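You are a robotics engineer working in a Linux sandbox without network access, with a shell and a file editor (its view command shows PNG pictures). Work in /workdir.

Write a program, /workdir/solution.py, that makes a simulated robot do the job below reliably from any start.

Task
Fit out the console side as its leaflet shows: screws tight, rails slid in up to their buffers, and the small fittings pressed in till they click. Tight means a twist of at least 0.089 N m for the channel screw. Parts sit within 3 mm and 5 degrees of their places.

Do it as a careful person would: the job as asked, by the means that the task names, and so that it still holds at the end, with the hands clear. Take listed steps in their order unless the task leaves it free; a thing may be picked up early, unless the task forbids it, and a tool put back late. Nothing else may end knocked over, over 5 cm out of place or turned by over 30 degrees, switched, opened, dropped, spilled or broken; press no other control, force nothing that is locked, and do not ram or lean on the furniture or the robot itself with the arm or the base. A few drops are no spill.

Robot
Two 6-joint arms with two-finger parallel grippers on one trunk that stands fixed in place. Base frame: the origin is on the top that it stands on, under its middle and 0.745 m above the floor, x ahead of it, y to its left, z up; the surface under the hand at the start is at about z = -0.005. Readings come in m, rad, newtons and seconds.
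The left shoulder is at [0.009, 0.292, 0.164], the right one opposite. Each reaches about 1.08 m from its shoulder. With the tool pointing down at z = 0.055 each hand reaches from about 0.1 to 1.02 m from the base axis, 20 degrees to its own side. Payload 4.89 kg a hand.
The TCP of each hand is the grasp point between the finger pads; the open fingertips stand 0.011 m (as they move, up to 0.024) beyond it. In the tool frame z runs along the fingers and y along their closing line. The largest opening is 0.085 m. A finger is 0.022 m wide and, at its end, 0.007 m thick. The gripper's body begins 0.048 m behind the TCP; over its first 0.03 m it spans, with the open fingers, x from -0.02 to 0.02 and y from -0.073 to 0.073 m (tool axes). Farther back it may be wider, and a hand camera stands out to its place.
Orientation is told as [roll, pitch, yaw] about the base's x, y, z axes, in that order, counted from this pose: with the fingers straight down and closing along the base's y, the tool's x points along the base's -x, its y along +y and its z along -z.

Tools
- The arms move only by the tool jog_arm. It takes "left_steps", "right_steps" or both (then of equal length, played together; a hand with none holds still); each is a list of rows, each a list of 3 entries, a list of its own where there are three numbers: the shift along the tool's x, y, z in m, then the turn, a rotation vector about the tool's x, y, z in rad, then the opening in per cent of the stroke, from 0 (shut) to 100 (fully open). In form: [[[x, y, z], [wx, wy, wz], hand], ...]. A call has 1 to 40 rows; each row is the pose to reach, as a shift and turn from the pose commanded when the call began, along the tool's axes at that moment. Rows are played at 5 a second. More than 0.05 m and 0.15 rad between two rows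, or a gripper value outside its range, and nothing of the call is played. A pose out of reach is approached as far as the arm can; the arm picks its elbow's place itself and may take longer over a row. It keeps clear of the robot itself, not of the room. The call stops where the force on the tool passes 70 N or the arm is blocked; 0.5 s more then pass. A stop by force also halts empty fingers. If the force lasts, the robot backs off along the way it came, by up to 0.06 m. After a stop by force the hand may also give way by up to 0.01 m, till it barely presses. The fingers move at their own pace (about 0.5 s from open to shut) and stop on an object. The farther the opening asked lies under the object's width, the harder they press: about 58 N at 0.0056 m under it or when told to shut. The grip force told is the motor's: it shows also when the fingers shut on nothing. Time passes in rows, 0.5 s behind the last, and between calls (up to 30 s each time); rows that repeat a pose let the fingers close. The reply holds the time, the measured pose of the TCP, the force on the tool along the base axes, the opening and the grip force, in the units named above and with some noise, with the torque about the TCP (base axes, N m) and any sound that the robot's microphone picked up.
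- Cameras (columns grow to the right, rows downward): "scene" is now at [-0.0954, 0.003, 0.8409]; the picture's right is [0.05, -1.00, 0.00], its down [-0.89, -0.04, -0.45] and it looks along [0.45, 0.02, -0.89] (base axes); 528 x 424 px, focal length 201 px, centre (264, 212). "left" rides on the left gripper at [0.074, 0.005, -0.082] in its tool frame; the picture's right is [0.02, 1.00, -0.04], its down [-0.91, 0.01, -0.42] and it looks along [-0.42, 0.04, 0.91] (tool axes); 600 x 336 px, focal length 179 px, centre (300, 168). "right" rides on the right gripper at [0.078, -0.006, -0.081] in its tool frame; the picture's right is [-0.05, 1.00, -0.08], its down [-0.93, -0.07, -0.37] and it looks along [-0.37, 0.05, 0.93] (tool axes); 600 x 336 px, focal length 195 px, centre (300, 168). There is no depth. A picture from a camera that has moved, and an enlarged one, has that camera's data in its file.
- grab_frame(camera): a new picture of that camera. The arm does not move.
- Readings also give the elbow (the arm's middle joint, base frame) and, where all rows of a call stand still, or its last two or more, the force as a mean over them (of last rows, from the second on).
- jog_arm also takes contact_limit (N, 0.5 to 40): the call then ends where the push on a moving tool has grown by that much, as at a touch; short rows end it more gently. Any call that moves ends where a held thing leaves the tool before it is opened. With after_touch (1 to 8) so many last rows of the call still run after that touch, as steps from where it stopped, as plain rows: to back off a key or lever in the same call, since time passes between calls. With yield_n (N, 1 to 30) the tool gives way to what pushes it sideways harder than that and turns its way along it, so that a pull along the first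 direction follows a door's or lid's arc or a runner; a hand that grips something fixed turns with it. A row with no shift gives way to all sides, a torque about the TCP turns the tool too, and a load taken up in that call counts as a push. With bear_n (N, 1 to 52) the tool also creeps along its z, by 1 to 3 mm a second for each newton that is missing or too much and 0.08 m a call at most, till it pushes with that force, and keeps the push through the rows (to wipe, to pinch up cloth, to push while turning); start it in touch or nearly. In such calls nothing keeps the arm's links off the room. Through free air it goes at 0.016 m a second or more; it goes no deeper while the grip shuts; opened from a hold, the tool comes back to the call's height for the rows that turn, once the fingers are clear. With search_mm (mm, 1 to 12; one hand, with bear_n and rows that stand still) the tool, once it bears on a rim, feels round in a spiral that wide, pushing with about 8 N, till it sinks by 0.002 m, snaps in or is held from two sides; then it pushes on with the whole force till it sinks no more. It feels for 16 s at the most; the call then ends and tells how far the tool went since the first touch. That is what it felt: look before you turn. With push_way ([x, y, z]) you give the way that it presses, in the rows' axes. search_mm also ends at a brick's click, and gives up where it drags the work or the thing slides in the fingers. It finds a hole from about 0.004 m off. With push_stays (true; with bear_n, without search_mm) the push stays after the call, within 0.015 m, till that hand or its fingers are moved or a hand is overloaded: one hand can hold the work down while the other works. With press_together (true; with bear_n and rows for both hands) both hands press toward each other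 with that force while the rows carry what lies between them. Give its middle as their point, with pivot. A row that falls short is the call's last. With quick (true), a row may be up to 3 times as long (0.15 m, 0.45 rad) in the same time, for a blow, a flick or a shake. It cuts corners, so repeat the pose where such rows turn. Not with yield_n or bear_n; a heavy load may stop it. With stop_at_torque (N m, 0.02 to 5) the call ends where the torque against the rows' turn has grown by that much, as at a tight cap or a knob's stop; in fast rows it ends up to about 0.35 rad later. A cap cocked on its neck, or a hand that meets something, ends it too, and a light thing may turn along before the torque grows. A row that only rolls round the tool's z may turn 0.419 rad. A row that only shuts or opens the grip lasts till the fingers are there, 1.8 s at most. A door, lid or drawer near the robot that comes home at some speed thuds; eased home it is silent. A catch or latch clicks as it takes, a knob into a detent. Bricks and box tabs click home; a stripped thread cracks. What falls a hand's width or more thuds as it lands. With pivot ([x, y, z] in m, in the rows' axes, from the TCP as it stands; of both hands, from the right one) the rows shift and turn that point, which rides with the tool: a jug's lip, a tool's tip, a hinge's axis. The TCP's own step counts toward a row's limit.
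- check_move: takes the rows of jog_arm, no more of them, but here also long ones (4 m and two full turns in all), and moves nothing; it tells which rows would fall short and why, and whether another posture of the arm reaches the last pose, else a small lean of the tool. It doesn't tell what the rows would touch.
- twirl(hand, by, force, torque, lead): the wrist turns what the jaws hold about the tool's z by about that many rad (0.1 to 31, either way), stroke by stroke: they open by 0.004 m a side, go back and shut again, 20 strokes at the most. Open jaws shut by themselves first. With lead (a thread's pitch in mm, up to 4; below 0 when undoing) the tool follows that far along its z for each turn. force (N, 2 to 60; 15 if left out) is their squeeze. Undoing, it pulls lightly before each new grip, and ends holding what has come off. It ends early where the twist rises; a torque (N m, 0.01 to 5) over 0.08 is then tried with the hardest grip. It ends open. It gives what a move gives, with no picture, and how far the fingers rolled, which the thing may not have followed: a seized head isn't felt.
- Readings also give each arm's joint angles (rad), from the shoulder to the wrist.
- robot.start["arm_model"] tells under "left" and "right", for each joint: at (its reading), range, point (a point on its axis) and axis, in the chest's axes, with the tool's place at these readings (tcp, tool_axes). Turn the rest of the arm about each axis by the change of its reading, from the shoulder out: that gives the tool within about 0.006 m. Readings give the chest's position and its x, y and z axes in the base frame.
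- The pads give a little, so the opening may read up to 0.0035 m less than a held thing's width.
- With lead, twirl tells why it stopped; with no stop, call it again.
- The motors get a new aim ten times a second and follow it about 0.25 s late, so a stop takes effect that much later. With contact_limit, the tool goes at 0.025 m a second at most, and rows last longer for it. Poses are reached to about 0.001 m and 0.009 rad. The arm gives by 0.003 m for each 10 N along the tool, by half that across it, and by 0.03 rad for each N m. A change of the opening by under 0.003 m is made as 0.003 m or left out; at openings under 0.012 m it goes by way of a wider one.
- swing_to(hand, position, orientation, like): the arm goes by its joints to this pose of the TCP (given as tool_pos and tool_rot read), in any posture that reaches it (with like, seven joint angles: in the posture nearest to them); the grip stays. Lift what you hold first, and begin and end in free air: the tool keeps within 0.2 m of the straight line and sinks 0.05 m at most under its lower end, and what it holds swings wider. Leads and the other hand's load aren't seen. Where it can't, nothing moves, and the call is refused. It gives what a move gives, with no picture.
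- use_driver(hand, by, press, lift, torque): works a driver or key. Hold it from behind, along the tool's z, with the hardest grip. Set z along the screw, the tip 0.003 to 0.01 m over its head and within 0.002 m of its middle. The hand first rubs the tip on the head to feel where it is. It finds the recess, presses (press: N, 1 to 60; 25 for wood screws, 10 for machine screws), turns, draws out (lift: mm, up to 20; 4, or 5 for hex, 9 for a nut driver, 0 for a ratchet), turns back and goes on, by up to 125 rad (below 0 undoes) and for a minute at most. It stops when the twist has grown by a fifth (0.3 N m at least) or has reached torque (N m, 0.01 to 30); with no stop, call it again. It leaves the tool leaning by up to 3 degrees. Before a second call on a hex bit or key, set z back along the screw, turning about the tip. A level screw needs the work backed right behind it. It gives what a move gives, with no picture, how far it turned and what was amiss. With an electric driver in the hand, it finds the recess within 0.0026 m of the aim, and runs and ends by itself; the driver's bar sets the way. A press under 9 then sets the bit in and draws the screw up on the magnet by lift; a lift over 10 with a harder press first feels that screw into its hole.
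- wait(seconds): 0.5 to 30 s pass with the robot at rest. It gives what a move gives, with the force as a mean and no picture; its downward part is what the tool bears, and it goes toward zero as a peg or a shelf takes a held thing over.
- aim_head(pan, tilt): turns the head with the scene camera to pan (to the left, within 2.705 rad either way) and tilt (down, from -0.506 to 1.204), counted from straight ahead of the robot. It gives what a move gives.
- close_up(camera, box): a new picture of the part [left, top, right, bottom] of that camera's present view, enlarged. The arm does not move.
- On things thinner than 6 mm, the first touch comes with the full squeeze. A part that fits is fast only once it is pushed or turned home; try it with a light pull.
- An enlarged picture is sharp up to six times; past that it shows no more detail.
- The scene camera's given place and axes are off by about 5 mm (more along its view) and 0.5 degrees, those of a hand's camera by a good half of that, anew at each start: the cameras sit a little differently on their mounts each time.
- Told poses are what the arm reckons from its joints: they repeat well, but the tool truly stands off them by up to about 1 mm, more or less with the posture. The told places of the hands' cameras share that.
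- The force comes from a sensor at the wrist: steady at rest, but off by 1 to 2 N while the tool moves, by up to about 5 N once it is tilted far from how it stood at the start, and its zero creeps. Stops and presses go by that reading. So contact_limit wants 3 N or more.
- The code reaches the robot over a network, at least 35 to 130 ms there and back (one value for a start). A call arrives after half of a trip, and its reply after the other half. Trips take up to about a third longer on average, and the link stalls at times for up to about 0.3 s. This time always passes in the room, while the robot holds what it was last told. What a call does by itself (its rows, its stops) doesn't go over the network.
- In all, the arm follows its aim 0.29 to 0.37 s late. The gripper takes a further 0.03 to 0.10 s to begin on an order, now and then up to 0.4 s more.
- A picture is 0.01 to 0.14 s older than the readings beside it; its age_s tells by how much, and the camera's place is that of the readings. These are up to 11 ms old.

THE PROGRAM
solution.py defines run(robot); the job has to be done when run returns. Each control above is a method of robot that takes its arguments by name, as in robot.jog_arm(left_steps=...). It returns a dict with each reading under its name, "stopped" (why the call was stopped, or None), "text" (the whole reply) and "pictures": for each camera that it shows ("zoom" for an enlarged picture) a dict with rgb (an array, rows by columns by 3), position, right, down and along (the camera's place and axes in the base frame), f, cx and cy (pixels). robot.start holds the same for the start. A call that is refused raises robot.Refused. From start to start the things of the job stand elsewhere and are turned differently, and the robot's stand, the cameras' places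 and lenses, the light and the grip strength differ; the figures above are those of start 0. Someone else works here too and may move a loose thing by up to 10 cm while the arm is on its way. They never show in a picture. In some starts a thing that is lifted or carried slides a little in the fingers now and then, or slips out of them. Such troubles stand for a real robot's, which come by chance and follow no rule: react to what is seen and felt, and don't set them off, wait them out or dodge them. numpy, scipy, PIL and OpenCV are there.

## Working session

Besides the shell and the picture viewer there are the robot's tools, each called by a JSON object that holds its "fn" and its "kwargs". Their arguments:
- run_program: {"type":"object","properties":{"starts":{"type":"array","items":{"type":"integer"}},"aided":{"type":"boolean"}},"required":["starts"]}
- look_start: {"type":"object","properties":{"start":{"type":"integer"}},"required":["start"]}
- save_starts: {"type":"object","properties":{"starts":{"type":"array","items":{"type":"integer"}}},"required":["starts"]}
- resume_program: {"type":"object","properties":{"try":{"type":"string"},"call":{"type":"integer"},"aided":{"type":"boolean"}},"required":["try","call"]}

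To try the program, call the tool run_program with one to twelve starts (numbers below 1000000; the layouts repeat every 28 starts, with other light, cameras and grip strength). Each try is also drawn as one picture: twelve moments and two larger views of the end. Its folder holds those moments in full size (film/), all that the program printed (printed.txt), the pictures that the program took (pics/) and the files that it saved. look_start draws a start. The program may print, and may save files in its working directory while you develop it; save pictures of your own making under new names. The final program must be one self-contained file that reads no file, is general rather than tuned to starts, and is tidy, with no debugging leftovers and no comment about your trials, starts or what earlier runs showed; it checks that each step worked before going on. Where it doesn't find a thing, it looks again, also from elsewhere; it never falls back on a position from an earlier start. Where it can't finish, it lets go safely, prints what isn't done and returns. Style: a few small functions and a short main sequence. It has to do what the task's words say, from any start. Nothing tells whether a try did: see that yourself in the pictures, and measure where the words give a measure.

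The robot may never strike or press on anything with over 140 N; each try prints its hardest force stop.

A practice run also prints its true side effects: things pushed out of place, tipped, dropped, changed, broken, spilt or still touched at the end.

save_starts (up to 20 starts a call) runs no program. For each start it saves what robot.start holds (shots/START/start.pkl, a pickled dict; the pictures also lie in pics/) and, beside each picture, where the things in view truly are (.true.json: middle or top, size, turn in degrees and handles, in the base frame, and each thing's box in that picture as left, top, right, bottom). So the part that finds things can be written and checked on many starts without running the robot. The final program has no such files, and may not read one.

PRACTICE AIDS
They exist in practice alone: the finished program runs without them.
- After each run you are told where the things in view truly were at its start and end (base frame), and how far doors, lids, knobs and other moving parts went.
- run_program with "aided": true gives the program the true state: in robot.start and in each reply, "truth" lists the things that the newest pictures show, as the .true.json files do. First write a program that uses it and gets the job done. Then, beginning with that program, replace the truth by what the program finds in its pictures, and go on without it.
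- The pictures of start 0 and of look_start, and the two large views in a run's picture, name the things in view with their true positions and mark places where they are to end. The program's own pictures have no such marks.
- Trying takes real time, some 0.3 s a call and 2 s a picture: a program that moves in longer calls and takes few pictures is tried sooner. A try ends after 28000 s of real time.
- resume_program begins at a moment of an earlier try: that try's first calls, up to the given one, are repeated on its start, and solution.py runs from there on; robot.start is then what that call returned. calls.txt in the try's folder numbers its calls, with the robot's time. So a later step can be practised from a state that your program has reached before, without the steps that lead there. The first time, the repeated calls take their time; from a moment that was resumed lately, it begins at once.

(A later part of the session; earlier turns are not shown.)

{"fn": "run_program", "kwargs": {"starts": [612,613,614,615,616,617,618,619,620,621,622,623]}}

```text
start 612: the program ran to its end; ended at 1296 s after 861 calls; force stops 0; side effects: none; picture: runs/084_start612/film.png
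truly, at the start (base frame, m): runner channel middle [0.274, 0.35, 0.007], turned -94.0 degrees; runner rail middle [0.413, 0.312, 0.016], turned -94.0 degrees; runner channel middle [0.345, 0.341, 0.007], turned -98.0 degrees; runner rail middle [0.491, 0.343, 0.016], turned -99.0 degrees; runner buffer middle [0.266, -0.227, 0.021], turned -90.0 degrees; release catch middle [0.306, -0.267, 0.015], turned -99.0 degrees; panel clip middle [0.253, -0.32, 0.015], turned -9.0 degrees; runner buffer middle [0.26, -0.272, 0.021], turned -102.0 degrees; release catch middle [0.292, -0.356, 0.015], turned -99.0 degrees; panel clip middle [0.243, -0.384, 0.015], turned -9.0 degrees; fluted dowel middle [0.18, -0.193, 0.013], turned -99.0 degrees; fluted dowel middle [0.174, -0.232, 0.013], turned -99.0 degrees; fluted dowel middle [0.168, -0.272, 0.013], turned -99.0 degrees; fluted dowel middle [0.162, -0.312, 0.013], turned -99.0 degrees; fluted dowel middle [0.15, -0.391, 0.013], turned -99.0 degrees; electric cross screwdriver middle [0.43, -0.336, 0.153], turned -82.0 degrees
truly, at the end (base frame, m): runner channel middle [0.374, 0.016, 0.04], turned -99.0 degrees; runner rail middle [0.286, 0.039, 0.052], turned -99.0 degrees; runner channel middle [0.285, 0.03, 0.04], turned -99.0 degrees; runner rail middle [0.375, 0.025, 0.052], turned -99.0 degrees; runner buffer middle [0.268, -0.082, 0.05], turned -99.0 degrees; release catch middle [0.293, 0.088, 0.056], turned -99.0 degrees; panel clip middle [0.262, -0.12, 0.042], turned 81.0 degrees; runner buffer middle [0.357, -0.096, 0.049], turned -99.0 degrees; release catch middle [0.383, 0.074, 0.056], turned -99.0 degrees; panel clip middle [0.351, -0.134, 0.042], turned 82.0 degrees; fluted dowel middle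 [0.432, -0.014, 0.04], turned -93.0 degrees; fluted dowel middle [0.448, 0.095, 0.039], turned -88.0 degrees; fluted dowel middle [0.415, -0.123, 0.039], turned -101.0 degrees; console side leaflet middle [0.633, 0.112, 0.127], turned -93.0 degrees; console side middle [0.326, 0.002, 0.027], turned -99.0 degrees; cross screwdriver middle [0.419, -0.253, 0.095], turned -82.0 degrees
truly, parts that move: way bar (green end pushed in: it drives in; red: o slides from -5 (shut) to 5 (open) mm: 5 at the start, 5 to 5 on the way, 5 at the end; electric cross screwdriver shaft turns from 0 (shut) to 360 (open) degrees: 0.1 at the start, -1856.1 to 0.1 on the way, -1856.1 at the end
A fresh attempt with the channel: the left arm was stopped in row 7 (left hand): the held thing left the tool; the commanded pose is now the measured one.
The console side is fitted out.

start 613: the program ran to its end; ended at 1268 s after 850 calls; force stops 0; side effects: none; picture: runs/084_start613/film.png
truly, at the start (base frame, m): runner channel middle [0.214, 0.392, 0.011], turned -86.0 degrees; runner rail middle [0.354, 0.419, 0.02], turned -83.0 degrees; runner channel middle [0.285, 0.396, 0.011], turned -84.0 degrees; runner rail middle [0.436, 0.409, 0.02], turned -78.0 degrees; runner buffer middle [0.388, -0.136, 0.024], turned -81.0 degrees; release catch middle [0.407, -0.195, 0.019], turned -84.0 degrees; panel clip middle [0.37, -0.26, 0.019], turned 6.0 degrees; runner buffer middle [0.367, -0.189, 0.024], turned -90.0 degrees; release catch middle [0.417, -0.284, 0.019], turned -84.0 degrees; panel clip middle [0.378, -0.324, 0.019], turned 6.0 degrees; electric cross screwdriver middle [0.55, -0.231, 0.157], turned -72.0 degrees; way bar (green end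 pushed in: it drives in; red: o middle [0.546, -0.233, 0.106], slid to 0.005 (shut -0.005, open 0.005); console side leaflet middle [0.637, 0.157, 0.131], turned -82.0 degrees; cross screwdriver middle [0.525, -0.151, 0.099], turned -72.0 degrees; tool block middle [0.538, -0.19, 0.033], turned -72.0 degrees; console side middle [0.357, 0.071, 0.031], turned -84.0 degrees
truly, at the end (base frame, m): runner channel middle [0.4, 0.096, 0.044], turned -84.0 degrees; runner rail middle [0.398, 0.106, 0.055], turned -84.0 degrees; runner channel middle [0.31, 0.087, 0.044], turned -83.0 degrees; runner rail middle [0.309, 0.095, 0.055], turned -84.0 degrees; runner buffer middle [0.323, -0.026, 0.053], turned -84.0 degrees; release catch middle [0.303, 0.145, 0.06], turned -84.0 degrees; panel clip middle [0.327, -0.065, 0.045], turned 96.0 degrees; runner buffer middle [0.412, -0.016, 0.053], turned -84.0 degrees; release catch middle [0.392, 0.155, 0.06], turned -84.0 degrees; panel clip middle [0.417, -0.054, 0.045], turned 96.0 degrees; fluted dowel middle [0.451, 0.192, 0.042], turned -84.0 degrees; fluted dowel middle [0.463, 0.083, 0.042], turned -80.0 degrees; console side leaflet middle [0.637, 0.157, 0.131], turned -82.0 degrees; console side middle [0.357, 0.071, 0.031], turned -84.0 degrees; cross screwdriver middle [0.524, -0.152, 0.099], turned -72.0 degrees; electric cross screwdriver middle [0.549, -0.232, 0.157], turned -71.0 degrees
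truly, parts that move: way bar (green end pushed in: it drives in; red: o slides from -5 (shut) to 5 (open) mm: 5 at the start, 5 to 5 on the way, 5 at the end; electric cross screwdriver shaft turns from 0 (shut) to 360 (open) degrees: 0.1 at the start, 0.1 to 0.1 on the way, 0.1 at the end
The console side is fitted out.

start 614: the program ran to its end; ended at 1260 s after 869 calls; force stops 0; side effects: none; picture: runs/084_start614/film.png
truly, at the start (base frame, m): runner channel middle [0.228, 0.376, 0.008], turned -94.0 degrees; runner rail middle [0.386, 0.366, 0.017], turned -97.0 degrees; runner channel middle [0.304, 0.378, 0.008], turned -91.0 degrees; runner rail middle [0.481, 0.347, 0.017], turned -94.0 degrees; runner buffer middle [0.295, -0.174, 0.021], turned -86.0 degrees; release catch middle [0.297, -0.233, 0.016], turned -96.0 degrees; panel clip middle [0.246, -0.288, 0.016], turned -6.0 degrees; runner buffer middle [0.256, -0.243, 0.021], turned -90.0 degrees; release catch middle [0.287, -0.322, 0.016], turned -96.0 degrees; panel clip middle [0.239, -0.352, 0.016], turned -6.0 degrees; electric cross screwdriver middle [0.403, -0.316, 0.154], turned -114.0 degrees; way bar (green end pushed in: it drives in; red: o middle [0.399, -0.314, 0.103], slid to 0.005 (shut -0.005, open 0.005); cross screwdriver middle [0.438, -0.24, 0.096], turned -114.0 degrees; console side leaflet middle [0.601, 0.154, 0.127], turned -103.0 degrees; tool block middle [0.421, -0.277, 0.03], turned -114.0 degrees; console side middle [0.306, 0.038, 0.028], turned -96.0 degrees
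truly, at the end (base frame, m): runner channel middle [0.353, 0.053, 0.041], turned -96.0 degrees; runner rail middle [0.264, 0.073, 0.052], turned -96.0 degrees; runner channel middle [0.263, 0.064, 0.041], turned -96.0 degrees; runner rail middle [0.354, 0.063, 0.052], turned -97.0 degrees; runner buffer middle [0.251, -0.049, 0.05], turned -97.0 degrees; release catch middle [0.269, 0.123, 0.056], turned -96.0 degrees; panel clip middle [0.247, -0.088, 0.042], turned 84.0 degrees; runner buffer middle [0.34, -0.059, 0.05], turned -95.0 degrees; release catch middle [0.359, 0.112, 0.056], turned -96.0 degrees; panel clip middle [0.336, -0.097, 0.042], turned 84.0 degrees; fluted dowel middle [0.424, 0.135, 0.039], turned -95.0 degrees; fluted dowel middle [0.412, 0.026, 0.039], turned -92.0 degrees; fluted dowel middle [0.4, -0.083, 0.039], turned -101.0 degrees; console side leaflet middle [0.601, 0.154, 0.127], turned -103.0 degrees; console side middle [0.306, 0.038, 0.028], turned -96.0 degrees; cross screwdriver middle [0.438, -0.24, 0.096], turned -114.0 degrees
truly, parts that move: way bar (green end pushed in: it drives in; red: o slides from -5 (shut) to 5 (open) mm: 5 at the start, 5 to 5 on the way, 5 at the end; electric cross screwdriver shaft turns from 0 (shut) to 360 (open) degrees: 0.1 at the start, -7536 to 0.1 on the way, -7536 at the end
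The console side is fitted out.

start 615: the program ran to its end; ended at 1306 s after 896 calls; force stops 0; side effects: none; picture: runs/084_start615/film.png
truly, at the start (base frame, m): runner channel middle [0.245, 0.376, 0.009], turned -104.0 degrees; runner rail middle [0.408, 0.344, 0.019], turned -94.0 degrees; runner channel middle [0.332, 0.354, 0.009], turned -95.0 degrees; runner rail middle [0.466, 0.367, 0.019], turned -93.0 degrees; runner buffer middle [0.308, -0.193, 0.023], turned -90.0 degrees; release catch middle [0.31, -0.239, 0.018], turned -97.0 degrees; panel clip middle [0.259, -0.294, 0.018], turned -7.0 degrees; runner buffer middle [0.258, -0.243, 0.023], turned -117.0 degrees; release catch middle [0.3, -0.329, 0.018], turned -97.0 degrees; panel clip middle [0.252, -0.358, 0.018], turned -7.0 degrees; channel screw middle [0.21, -0.298, 0.015], turned -97.0 degrees; channel screw middle [0.205, -0.348, 0.015], turned -97.0 degrees; fluted dowel middle [0.182, -0.169, 0.016], turned -97.0 degrees; fluted dowel middle [0.177, -0.209, 0.016], turned -97.0 degrees; fluted dowel middle [0.173, -0.249, 0.016], turned -97.0 degrees; fluted dowel middle [0.168, -0.288, 0.016], turned -97.0 degrees
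truly, at the end (base frame, m): runner channel middle [0.367, 0.046, 0.042], turned -97.0 degrees; runner rail middle [0.279, 0.066, 0.054], turned -97.0 degrees; runner channel middle [0.278, 0.057, 0.042], turned -97.0 degrees; runner rail middle [0.367, 0.056, 0.054], turned -97.0 degrees; runner buffer middle [0.265, -0.055, 0.052], turned -96.0 degrees; release catch middle [0.284, 0.116, 0.058], turned -96.0 degrees; panel clip middle [0.261, -0.094, 0.044], turned 83.0 degrees; runner buffer middle [0.354, -0.066, 0.052], turned -96.0 degrees; release catch middle [0.373, 0.106, 0.058], turned -97.0 degrees; panel clip middle [0.35, -0.104, 0.044], turned 84.0 degrees; fluted dowel middle [0.439, 0.128, 0.041], turned -93.0 degrees; fluted dowel middle [0.427, 0.019, 0.041], turned -87.0 degrees; fluted dowel middle [0.414, -0.091, 0.041], turned -99.0 degrees; console side leaflet middle [0.598, 0.143, 0.129], turned -94.0 degrees; console side middle [0.32, 0.031, 0.03], turned -97.0 degrees; cross screwdriver middle [0.484, -0.235, 0.098], turned -65.0 degrees
truly, parts that move: way bar (green end pushed in: it drives in; red: o slides from -5 (shut) to 5 (open) mm: 5 at the start, 5 to 5 on the way, 5 at the end; electric cross screwdriver shaft turns from 0 (shut) to 360 (open) degrees: 0.1 at the start, 0.1 to 0.1 on the way, 0.1 at the end
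The console side is fitted out.

start 616: the program ran to its end; ended at 3042 s after 1663 calls; force stops 0; side effects: none; picture: runs/084_start616/film.png
truly, at the start (base frame, m): runner channel middle [0.219, 0.39, 0.007], turned -83.0 degrees; runner rail middle [0.395, 0.377, 0.017], turned -75.0 degrees; runner channel middle [0.287, 0.389, 0.007], turned -85.0 degrees; runner rail middle [0.462, 0.373, 0.017], turned -77.0 degrees; runner buffer middle [0.293, -0.17, 0.021], turned -91.0 degrees; release catch middle [0.336, -0.221, 0.016], turned -91.0 degrees; panel clip middle [0.291, -0.28, 0.016], turned -1.0 degrees; runner buffer middle [0.292, -0.21, 0.021], turned -90.0 degrees; release catch middle [0.334, -0.311, 0.016], turned -91.0 degrees; panel clip middle [0.289, -0.345, 0.016], turned -1.0 degrees; electric cross screwdriver middle [0.456, -0.265, 0.154], turned -121.0 degrees; way bar (green end pushed in: it drives in; red: o middle [0.453, -0.263, 0.103], slid to 0.005 (shut -0.005, open 0.005); cross screwdriver middle [0.5, -0.194, 0.096], turned -121.0 degrees; electric cross screwdriver shaft middle [0.457, -0.266, 0.05], turned to 0.1 degrees (shut 0.0, open 360.0); console side leaflet middle [0.601, 0.112, 0.127], turned -99.0 degrees; tool block middle [0.479, -0.229, 0.03], turned -121.0 degrees
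truly, at the end (base frame, m): runner channel middle [0.367, 0.069, 0.04], turned -91.0 degrees; runner rail middle [0.277, 0.08, 0.052], turned -91.0 degrees; runner channel middle [0.277, 0.071, 0.04], turned -91.0 degrees; runner rail middle [0.367, 0.078, 0.052], turned -91.0 degrees; runner buffer middle [0.274, -0.042, 0.05], turned -92.0 degrees; release catch middle [0.278, 0.13, 0.056], turned -91.0 degrees; panel clip middle [0.274, -0.081, 0.042], turned 90.0 degrees; runner buffer middle [0.364, -0.044, 0.05], turned -91.0 degrees; release catch middle [0.368, 0.128, 0.056], turned -91.0 degrees; panel clip middle [0.364, -0.083, 0.042], turned 89.0 degrees; channel screw middle [0.278, 0.141, 0.035], turned -140.0 degrees; fluted dowel middle [0.431, 0.156, 0.039], turned -92.0 degrees; fluted dowel middle [0.199, -0.137, -0.001], turned 89.0 degrees; console side middle [0.321, 0.049, 0.028], turned -91.0 degrees; electric cross screwdriver middle [0.456, -0.263, 0.153], turned -120.0 degrees; cross screwdriver middle [0.5, -0.194, 0.096], turned -121.0 degrees
truly, parts that move: way bar (green end pushed in: it drives in; red: o slides from -5 (shut) to 5 (open) mm: 5 at the start, 5 to 5 on the way, 5 at the end; electric cross screwdriver shaft turns from 0 (shut) to 360 (open) degrees: 0.1 at the start, -7515.8 to 0.1 on the way, -7515.8 at the end
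A fresh attempt with the dowel: the left arm was stopped in row 11 (left hand): the held thing left the tool; the commanded pose is now the measured one.
A fresh attempt with the dowel: the dowel cannot be gripped.
A fresh attempt with the dowel: the dowel cannot be gripped.
A fresh attempt with the dowel: the dowel cannot be gripped.
A fresh attempt with the dowel: the dowel cannot be gripped.
A fresh attempt with the dowel: the dowel cannot be gripped.
Stopped: the dowel cannot be gripped. Not done: the fitting of each dowel.

start 617: the program ran to its end; ended at 1303 s after 896 calls; force stops 0; side effects: none; picture: runs/084_start617/film.png
truly, at the start (base frame, m): runner channel middle [0.182, 0.4, 0.003], turned -87.0 degrees; runner rail middle [0.348, 0.404, 0.012], turned -98.0 degrees; runner channel middle [0.274, 0.405, 0.003], turned -94.0 degrees; runner rail middle [0.426, 0.404, 0.012], turned -85.0 degrees; runner buffer middle [0.281, -0.175, 0.017], turned -84.0 degrees; release catch middle [0.321, -0.199, 0.011], turned -91.0 degrees; panel clip middle [0.276, -0.258, 0.011], turned -1.0 degrees; runner buffer middle [0.267, -0.215, 0.017], turned -86.0 degrees; release catch middle [0.319, -0.289, 0.011], turned -91.0 degrees; panel clip middle [0.274, -0.323, 0.011], turned -1.0 degrees; electric cross screwdriver middle [0.509, -0.27, 0.149], turned -129.0 degrees; way bar (green end pushed in: it drives in; red: o middle [0.505, -0.267, 0.099], slid to 0.005 (shut -0.005, open 0.005); cross screwdriver middle [0.562, -0.205, 0.091], turned -129.0 degrees; tool block middle [0.537, -0.237, 0.025], turned -129.0 degrees; console side leaflet middle [0.582, 0.242, 0.123], turned -87.0 degrees; console side middle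 [0.307, 0.072, 0.023], turned -91.0 degrees
truly, at the end (base frame, m): runner channel middle [0.351, 0.091, 0.036], turned -91.0 degrees; runner rail middle [0.261, 0.103, 0.048], turned -91.0 degrees; runner channel middle [0.262, 0.093, 0.036], turned -91.0 degrees; runner rail middle [0.352, 0.1, 0.048], turned -91.0 degrees; runner buffer middle [0.259, -0.02, 0.046], turned -91.0 degrees; release catch middle [0.262, 0.152, 0.052], turned -91.0 degrees; panel clip middle [0.258, -0.059, 0.038], turned 89.0 degrees; runner buffer middle [0.349, -0.022, 0.046], turned -92.0 degrees; release catch middle [0.353, 0.15, 0.052], turned -91.0 degrees; panel clip middle [0.348, -0.061, 0.038], turned 89.0 degrees; channel screw middle [0.263, 0.163, 0.031], turned -144.0 degrees; fluted dowel middle [0.415, 0.179, 0.034], turned -101.0 degrees; fluted dowel middle [0.413, 0.069, 0.035], turned -95.0 degrees; fluted dowel middle [0.411, -0.041, 0.035], turned -90.0 degrees; console side leaflet middle [0.582, 0.242, 0.123], turned -87.0 degrees; console side middle [0.306, 0.071, 0.023], turned -91.0 degrees
truly, parts that move: way bar (green end pushed in: it drives in; red: o slides from -5 (shut) to 5 (open) mm: 5 at the start, 5 to 5 on the way, 5 at the end; electric cross screwdriver shaft turns from 0 (shut) to 360 (open) degrees: 0.1 at the start, -7537.2 to 0.1 on the way, -7537.2 at the end
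The console side is fitted out.

start 618: the program ran to its end; ended at 1316 s after 873 calls; force stops 0; side effects: none; picture: runs/084_start618/film.png
truly, at the start (base frame, m): runner channel middle [0.212, 0.383, 0.004], turned -90.0 degrees; runner rail middle [0.359, 0.39, 0.014], turned -90.0 degrees; runner channel middle [0.276, 0.39, 0.004], turned -92.0 degrees; runner rail middle [0.432, 0.368, 0.014], turned -86.0 degrees; runner buffer middle [0.315, -0.165, 0.018], turned -72.0 degrees; release catch middle [0.335, -0.216, 0.013], turned -90.0 degrees; panel clip middle [0.291, -0.277, 0.013], turned 0.0 degrees; runner buffer middle [0.295, -0.206, 0.018], turned -89.0 degrees; release catch middle [0.336, -0.306, 0.013], turned -90.0 degrees; panel clip middle [0.292, -0.342, 0.013], turned 0.0 degrees; channel screw middle [0.243, -0.187, 0.01], turned -90.0 degrees; electric cross screwdriver middle [0.428, -0.286, 0.151], turned -82.0 degrees; way bar (green end pushed in: it drives in; red: o middle [0.423, -0.286, 0.1], slid to 0.005 (shut -0.005, open 0.005); cross screwdriver middle [0.418, -0.202, 0.093], turned -82.0 degrees; electric cross screwdriver shaft middle [0.429, -0.285, 0.047], turned to 0.1 degrees (shut 0.0, open 360.0); tool block middle [0.423, -0.243, 0.027], turned -82.0 degrees
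truly, at the end (base frame, m): runner channel middle [0.358, 0.074, 0.037], turned -90.0 degrees; runner rail middle [0.358, 0.084, 0.049], turned -90.0 degrees; runner channel middle [0.268, 0.074, 0.037], turned -90.0 degrees; runner rail middle [0.267, 0.083, 0.049], turned -90.0 degrees; runner buffer middle [0.269, -0.039, 0.047], turned -90.0 degrees; release catch middle [0.357, 0.134, 0.053], turned -90.0 degrees; panel clip middle [0.269, -0.078, 0.039], turned 91.0 degrees; runner buffer middle [0.359, -0.039, 0.047], turned -89.0 degrees; release catch middle [0.267, 0.133, 0.053], turned -90.0 degrees; panel clip middle [0.359, -0.078, 0.039], turned 91.0 degrees; fluted dowel middle [0.419, 0.164, 0.036], turned -92.0 degrees; fluted dowel middle [0.42, 0.054, 0.036], turned -87.0 degrees; fluted dowel middle [0.421, -0.056, 0.036], turned -100.0 degrees; console side leaflet middle [0.571, 0.22, 0.124], turned -90.0 degrees; console side middle [0.313, 0.053, 0.025], turned -90.0 degrees; cross screwdriver middle [0.417, -0.202, 0.093], turned -82.0 degrees
truly, parts that move: way bar (green end pushed in: it drives in; red: o slides from -5 (shut) to 5 (open) mm: 5 at the start, 5 to 5 on the way, 5 at the end; electric cross screwdriver shaft turns from 0 (shut) to 360 (open) degrees: 0.1 at the start, 0.1 to 0.1 on the way, 0.1 at the end
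The console side is fitted out.

start 619: the program ran to its end; ended at 1192 s after 799 calls; force stops 0; side effects: none; picture: runs/084_start619/film.png
truly, at the start (base frame, m): runner channel middle [0.189, 0.327, 0.008], turned -95.0 degrees; runner rail middle [0.343, 0.335, 0.017], turned -87.0 degrees; runner channel middle [0.279, 0.323, 0.008], turned -88.0 degrees; runner rail middle [0.453, 0.368, 0.017], turned -102.0 degrees; runner buffer middle [0.296, -0.221, 0.022], turned -101.0 degrees; release catch middle [0.359, -0.269, 0.016], turned -87.0 degrees; panel clip middle [0.318, -0.331, 0.016], turned 3.0 degrees; runner buffer middle [0.317, -0.261, 0.022], turned -99.0 degrees; release catch middle [0.364, -0.359, 0.016], turned -87.0 degrees; panel clip middle [0.322, -0.396, 0.016], turned 3.0 degrees; fluted dowel middle [0.221, -0.221, 0.014], turned -87.0 degrees; fluted dowel middle [0.223, -0.261, 0.014], turned -87.0 degrees; fluted dowel middle [0.225, -0.301, 0.014], turned -87.0 degrees; fluted dowel middle [0.228, -0.341, 0.014], turned -87.0 degrees; cross screwdriver middle [0.563, -0.212, 0.096], turned -95.0 degrees; electric cross screwdriver middle [0.554, -0.296, 0.154], turned -95.0 degrees
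truly, at the end (base frame, m): runner channel middle [0.368, 0.023, 0.041], turned -87.0 degrees; runner rail middle [0.277, 0.027, 0.052], turned -87.0 degrees; runner channel middle [0.278, 0.018, 0.041], turned -87.0 degrees; runner rail middle [0.367, 0.032, 0.052], turned -87.0 degrees; runner buffer middle [0.284, -0.095, 0.05], turned -87.0 degrees; release catch middle [0.275, 0.077, 0.057], turned -87.0 degrees; panel clip middle [0.286, -0.134, 0.042], turned 93.0 degrees; runner buffer middle [0.374, -0.09, 0.05], turned -87.0 degrees; release catch middle [0.365, 0.082, 0.057], turned -86.0 degrees; panel clip middle [0.376, -0.129, 0.042], turned 93.0 degrees; fluted dowel middle [0.425, 0.115, 0.039], turned -91.0 degrees; fluted dowel middle [0.431, 0.005, 0.039], turned -84.0 degrees; fluted dowel middle [0.437, -0.105, 0.04], turned -90.0 degrees; console side middle [0.324, -0.001, 0.028], turned -87.0 degrees; console side leaflet middle [0.633, 0.114, 0.128], turned -87.0 degrees; cross screwdriver middle [0.563, -0.212, 0.096], turned -95.0 degrees
truly, parts that move: way bar (green end pushed in: it drives in; red: o slides from -5 (shut) to 5 (open) mm: 5 at the start, 5 to 5 on the way, 5 at the end; electric cross screwdriver shaft turns from 0 (shut) to 360 (open) degrees: 0.1 at the start, -7502.4 to 0.1 on the way, -7502.4 at the end
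The console side is fitted out.

start 620: the program ran to its end; ended at 1250 s after 861 calls; force stops 0; side effects: none; picture: runs/084_start620/film.png
truly, at the start (base frame, m): runner channel middle [0.186, 0.399, 0.004], turned -81.0 degrees; runner rail middle [0.324, 0.408, 0.013], turned -81.0 degrees; runner channel middle [0.256, 0.406, 0.004], turned -85.0 degrees; runner rail middle [0.398, 0.459, 0.012], turned -62.0 degrees; runner buffer middle [0.265, -0.145, 0.018], turned -86.0 degrees; release catch middle [0.327, -0.193, 0.012], turned -87.0 degrees; panel clip middle [0.287, -0.255, 0.012], turned 3.0 degrees; runner buffer middle [0.284, -0.185, 0.018], turned -95.0 degrees; release catch middle [0.332, -0.283, 0.012], turned -87.0 degrees; panel clip middle [0.29, -0.32, 0.012], turned 3.0 degrees; fluted dowel middle [0.189, -0.146, 0.01], turned -87.0 degrees; fluted dowel middle [0.192, -0.186, 0.01], turned -87.0 degrees; fluted dowel middle [0.194, -0.226, 0.01], turned -87.0 degrees; fluted dowel middle [0.196, -0.266, 0.01], turned -87.0 degrees; fluted dowel middle [0.199, -0.306, 0.01], turned -87.0 degrees; electric cross screwdriver middle [0.441, -0.323, 0.15], turned -72.0 degrees
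truly, at the end (base frame, m): runner channel middle [0.336, 0.099, 0.037], turned -87.0 degrees; runner rail middle [0.245, 0.103, 0.049], turned -87.0 degrees; runner channel middle [0.246, 0.094, 0.037], turned -87.0 degrees; runner rail middle [0.335, 0.108, 0.049], turned -87.0 degrees; runner buffer middle [0.252, -0.019, 0.047], turned -87.0 degrees; release catch middle [0.332, 0.158, 0.053], turned -87.0 degrees; panel clip middle [0.254, -0.058, 0.039], turned 93.0 degrees; runner buffer middle [0.342, -0.014, 0.046], turned -87.0 degrees; release catch middle [0.242, 0.153, 0.053], turned -87.0 degrees; panel clip middle [0.344, -0.053, 0.039], turned 93.0 degrees; channel screw middle [0.242, 0.163, 0.032], turned -136.0 degrees; fluted dowel middle [0.392, 0.191, 0.036], turned -89.0 degrees; fluted dowel middle [0.399, 0.081, 0.036], turned -85.0 degrees; fluted dowel middle [0.405, -0.029, 0.036], turned -82.0 degrees; console side leaflet middle [0.584, 0.176, 0.124], turned -92.0 degrees; console side middle [0.292, 0.075, 0.024], turned -87.0 degrees
truly, parts that move: electric cross screwdriver shaft turns from 0 (shut) to 360 (open) degrees: 0.1 at the start, -5706.4 to 0.1 on the way, -5706.4 at the end; way bar (green end pushed in: it drives in; red: o slides from -5 (shut) to 5 (open) mm: 5 at the start, 5 to 5 on the way, 5 at the end
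The console side is fitted out.

start 621: the program ran to its end; ended at 1317 s after 867 calls; force stops 0; side effects: none; picture: runs/084_start621/film.png
truly, at the start (base frame, m): runner channel middle [0.234, 0.343, 0.009], turned -95.0 degrees; runner rail middle [0.427, 0.362, 0.018], turned -87.0 degrees; runner channel middle [0.344, 0.316, 0.009], turned -95.0 degrees; runner rail middle [0.492, 0.3, 0.018], turned -96.0 degrees; runner buffer middle [0.266, -0.221, 0.023], turned -87.0 degrees; release catch middle [0.304, -0.266, 0.017], turned -98.0 degrees; panel clip middle [0.252, -0.32, 0.017], turned -8.0 degrees; runner buffer middle [0.257, -0.273, 0.023], turned -88.0 degrees; release catch middle [0.291, -0.356, 0.017], turned -98.0 degrees; cross screwdriver middle [0.448, -0.322, 0.097], turned -109.0 degrees; electric cross screwdriver middle [0.42, -0.401, 0.155], turned -109.0 degrees; way bar (green end pushed in: it drives in; red: o middle [0.415, -0.4, 0.105], slid to 0.005 (shut -0.005, open 0.005); console side leaflet middle [0.608, 0.065, 0.129], turned -94.0 degrees; tool block middle [0.435, -0.361, 0.031], turned -109.0 degrees; electric cross screwdriver shaft middle [0.421, -0.401, 0.051], turned to 0.1 degrees (shut 0.0, open 360.0); console side middle [0.323, 0.004, 0.029], turned -98.0 degrees
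truly, at the end (base frame, m): runner channel middle [0.37, 0.018, 0.042], turned -98.0 degrees; runner rail middle [0.371, 0.027, 0.054], turned -98.0 degrees; runner channel middle [0.281, 0.031, 0.042], turned -98.0 degrees; runner rail middle [0.281, 0.04, 0.054], turned -98.0 degrees; runner buffer middle [0.264, -0.081, 0.051], turned -98.0 degrees; release catch middle [0.289, 0.089, 0.058], turned -98.0 degrees; panel clip middle [0.259, -0.12, 0.043], turned 81.0 degrees; runner buffer middle [0.354, -0.094, 0.051], turned -98.0 degrees; release catch middle [0.378, 0.077, 0.058], turned -98.0 degrees; panel clip middle [0.348, -0.133, 0.043], turned 82.0 degrees; channel screw middle [0.291, 0.1, 0.037], turned -154.0 degrees; fluted dowel middle [0.444, 0.097, 0.04], turned -93.0 degrees; fluted dowel middle [0.428, -0.012, 0.04], turned -87.0 degrees; console side leaflet middle [0.608, 0.065, 0.129], turned -94.0 degrees; console side middle [0.322, 0.003, 0.029], turned -98.0 degrees; cross screwdriver middle [0.448, -0.322, 0.097], turned -109.0 degrees
truly, parts that move: way bar (green end pushed in: it drives in; red: o slides from -5 (shut) to 5 (open) mm: 5 at the start, 5 to 5 on the way, 5 at the end; electric cross screwdriver shaft turns from 0 (shut) to 360 (open) degrees: 0.1 at the start, -7494.2 to 0.1 on the way, -7494.2 at the end
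The console side is fitted out.

start 622: the program ran to its end; ended at 1269 s after 824 calls; force stops 0; side effects: none; picture: runs/084_start622/film.png
truly, at the start (base frame, m): runner channel middle [0.221, 0.362, 0.005], turned -98.0 degrees; runner rail middle [0.393, 0.359, 0.014], turned -89.0 degrees; runner channel middle [0.318, 0.347, 0.005], turned -97.0 degrees; runner rail middle [0.466, 0.355, 0.014], turned -89.0 degrees; runner buffer middle [0.315, -0.191, 0.019], turned -89.0 degrees; release catch middle [0.327, -0.242, 0.013], turned -94.0 degrees; panel clip middle [0.279, -0.3, 0.013], turned -4.0 degrees; runner buffer middle [0.276, -0.214, 0.019], turned -105.0 degrees; release catch middle [0.322, -0.332, 0.013], turned -94.0 degrees; panel clip middle [0.275, -0.364, 0.013], turned -4.0 degrees; channel screw middle [0.237, -0.207, 0.01], turned -94.0 degrees; electric cross screwdriver middle [0.517, -0.276, 0.151], turned -88.0 degrees; console side leaflet middle [0.592, 0.106, 0.125], turned -97.0 degrees; way bar (green end pushed in: it drives in; red: o middle [0.513, -0.276, 0.1], slid to 0.005 (shut -0.005, open 0.005); cross screwdriver middle [0.515, -0.191, 0.093], turned -87.0 degrees; tool block middle [0.516, -0.233, 0.027], turned -87.0 degrees
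truly, at the end (base frame, m): runner channel middle [0.369, 0.047, 0.038], turned -93.0 degrees; runner rail middle [0.28, 0.061, 0.049], turned -93.0 degrees; runner channel middle [0.28, 0.052, 0.038], turned -93.0 degrees; runner rail middle [0.37, 0.056, 0.049], turned -94.0 degrees; runner buffer middle [0.273, -0.06, 0.047], turned -94.0 degrees; release catch middle [0.283, 0.111, 0.054], turned -94.0 degrees; panel clip middle [0.27, -0.1, 0.039], turned 87.0 degrees; runner buffer middle [0.362, -0.066, 0.047], turned -94.0 degrees; release catch middle [0.373, 0.106, 0.054], turned -94.0 degrees; panel clip middle [0.36, -0.105, 0.039], turned 87.0 degrees; channel screw middle [0.284, 0.122, 0.032], turned -143.0 degrees; fluted dowel middle [0.437, 0.132, 0.036], turned -98.0 degrees; fluted dowel middle [0.43, 0.022, 0.036], turned -94.0 degrees; fluted dowel middle [0.423, -0.088, 0.037], turned -90.0 degrees; console side leaflet middle [0.592, 0.106, 0.125], turned -97.0 degrees; console side middle [0.323, 0.028, 0.025], turned -94.0 degrees
truly, parts that move: way bar (green end pushed in: it drives in; red: o slides from -5 (shut) to 5 (open) mm: 5 at the start, 5 to 5 on the way, 5 at the end; electric cross screwdriver shaft turns from 0 (shut) to 360 (open) degrees: 0.1 at the start, -7517.7 to 0.1 on the way, -7517.7 at the end
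The console side is fitted out.

start 623: the program ran to its end; ended at 1319 s after 842 calls; force stops 0; side effects: none; picture: runs/084_start623/film.png
truly, at the start (base frame, m): runner channel middle [0.131, 0.214, 0.007], turned -76.0 degrees; runner rail middle [0.311, 0.271, 0.016], turned -68.0 degrees; runner channel middle [0.222, 0.248, 0.007], turned -73.0 degrees; runner rail middle [0.376, 0.282, 0.016], turned -75.0 degrees; runner buffer middle [0.372, -0.319, 0.021], turned -75.0 degrees; release catch middle [0.423, -0.326, 0.015], turned -76.0 degrees; panel clip middle [0.395, -0.395, 0.015], turned 14.0 degrees; runner buffer middle [0.376, -0.352, 0.021], turned -74.0 degrees; release catch middle [0.445, -0.413, 0.015], turned -76.0 degrees; panel clip middle [0.411, -0.458, 0.015], turned 14.0 degrees; channel screw middle [0.326, -0.319, 0.012], turned -76.0 degrees; channel screw middle [0.338, -0.368, 0.012], turned -76.0 degrees; channel screw middle [0.351, -0.416, 0.012], turned -76.0 degrees; channel screw middle [0.363, -0.465, 0.012], turned -76.0 degrees; fluted dowel middle [0.278, -0.305, 0.013], turned -76.0 degrees; fluted dowel middle [0.288, -0.344, 0.013], turned -76.0 degrees
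truly, at the end (base frame, m): runner channel middle [0.376, -0.038, 0.04], turned -76.0 degrees; runner rail middle [0.286, -0.051, 0.052], turned -76.0 degrees; runner channel middle [0.289, -0.06, 0.04], turned -76.0 degrees; runner rail middle [0.373, -0.029, 0.052], turned -76.0 degrees; runner buffer middle [0.317, -0.169, 0.049], turned -76.0 degrees; release catch middle [0.274, -0.003, 0.056], turned -76.0 degrees; panel clip middle [0.326, -0.207, 0.041], turned 104.0 degrees; runner buffer middle [0.404, -0.147, 0.049], turned -76.0 degrees; release catch middle [0.361, 0.02, 0.056], turned -76.0 degrees; panel clip middle [0.413, -0.185, 0.041], turned 105.0 degrees; channel screw middle [0.272, 0.008, 0.035], turned -108.0 degrees; fluted dowel middle [0.414, 0.064, 0.038], turned -74.0 degrees; fluted dowel middle [0.441, -0.043, 0.039], turned -80.0 degrees; console side middle [0.338, -0.069, 0.027], turned -76.0 degrees; console side leaflet middle [0.602, 0.106, 0.127], turned -71.0 degrees; cross screwdriver middle [0.538, -0.299, 0.095], turned -71.0 degrees
truly, parts that move: way bar (green end pushed in: it drives in; red: o slides from -5 (shut) to 5 (open) mm: 5 at the start, 5 to 5 on the way, 5 at the end; electric cross screwdriver shaft turns from 0 (shut) to 360 (open) degrees: 0.1 at the start, 0.1 to 0.1 on the way, 0.1 at the end
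The console side is fitted out.
```

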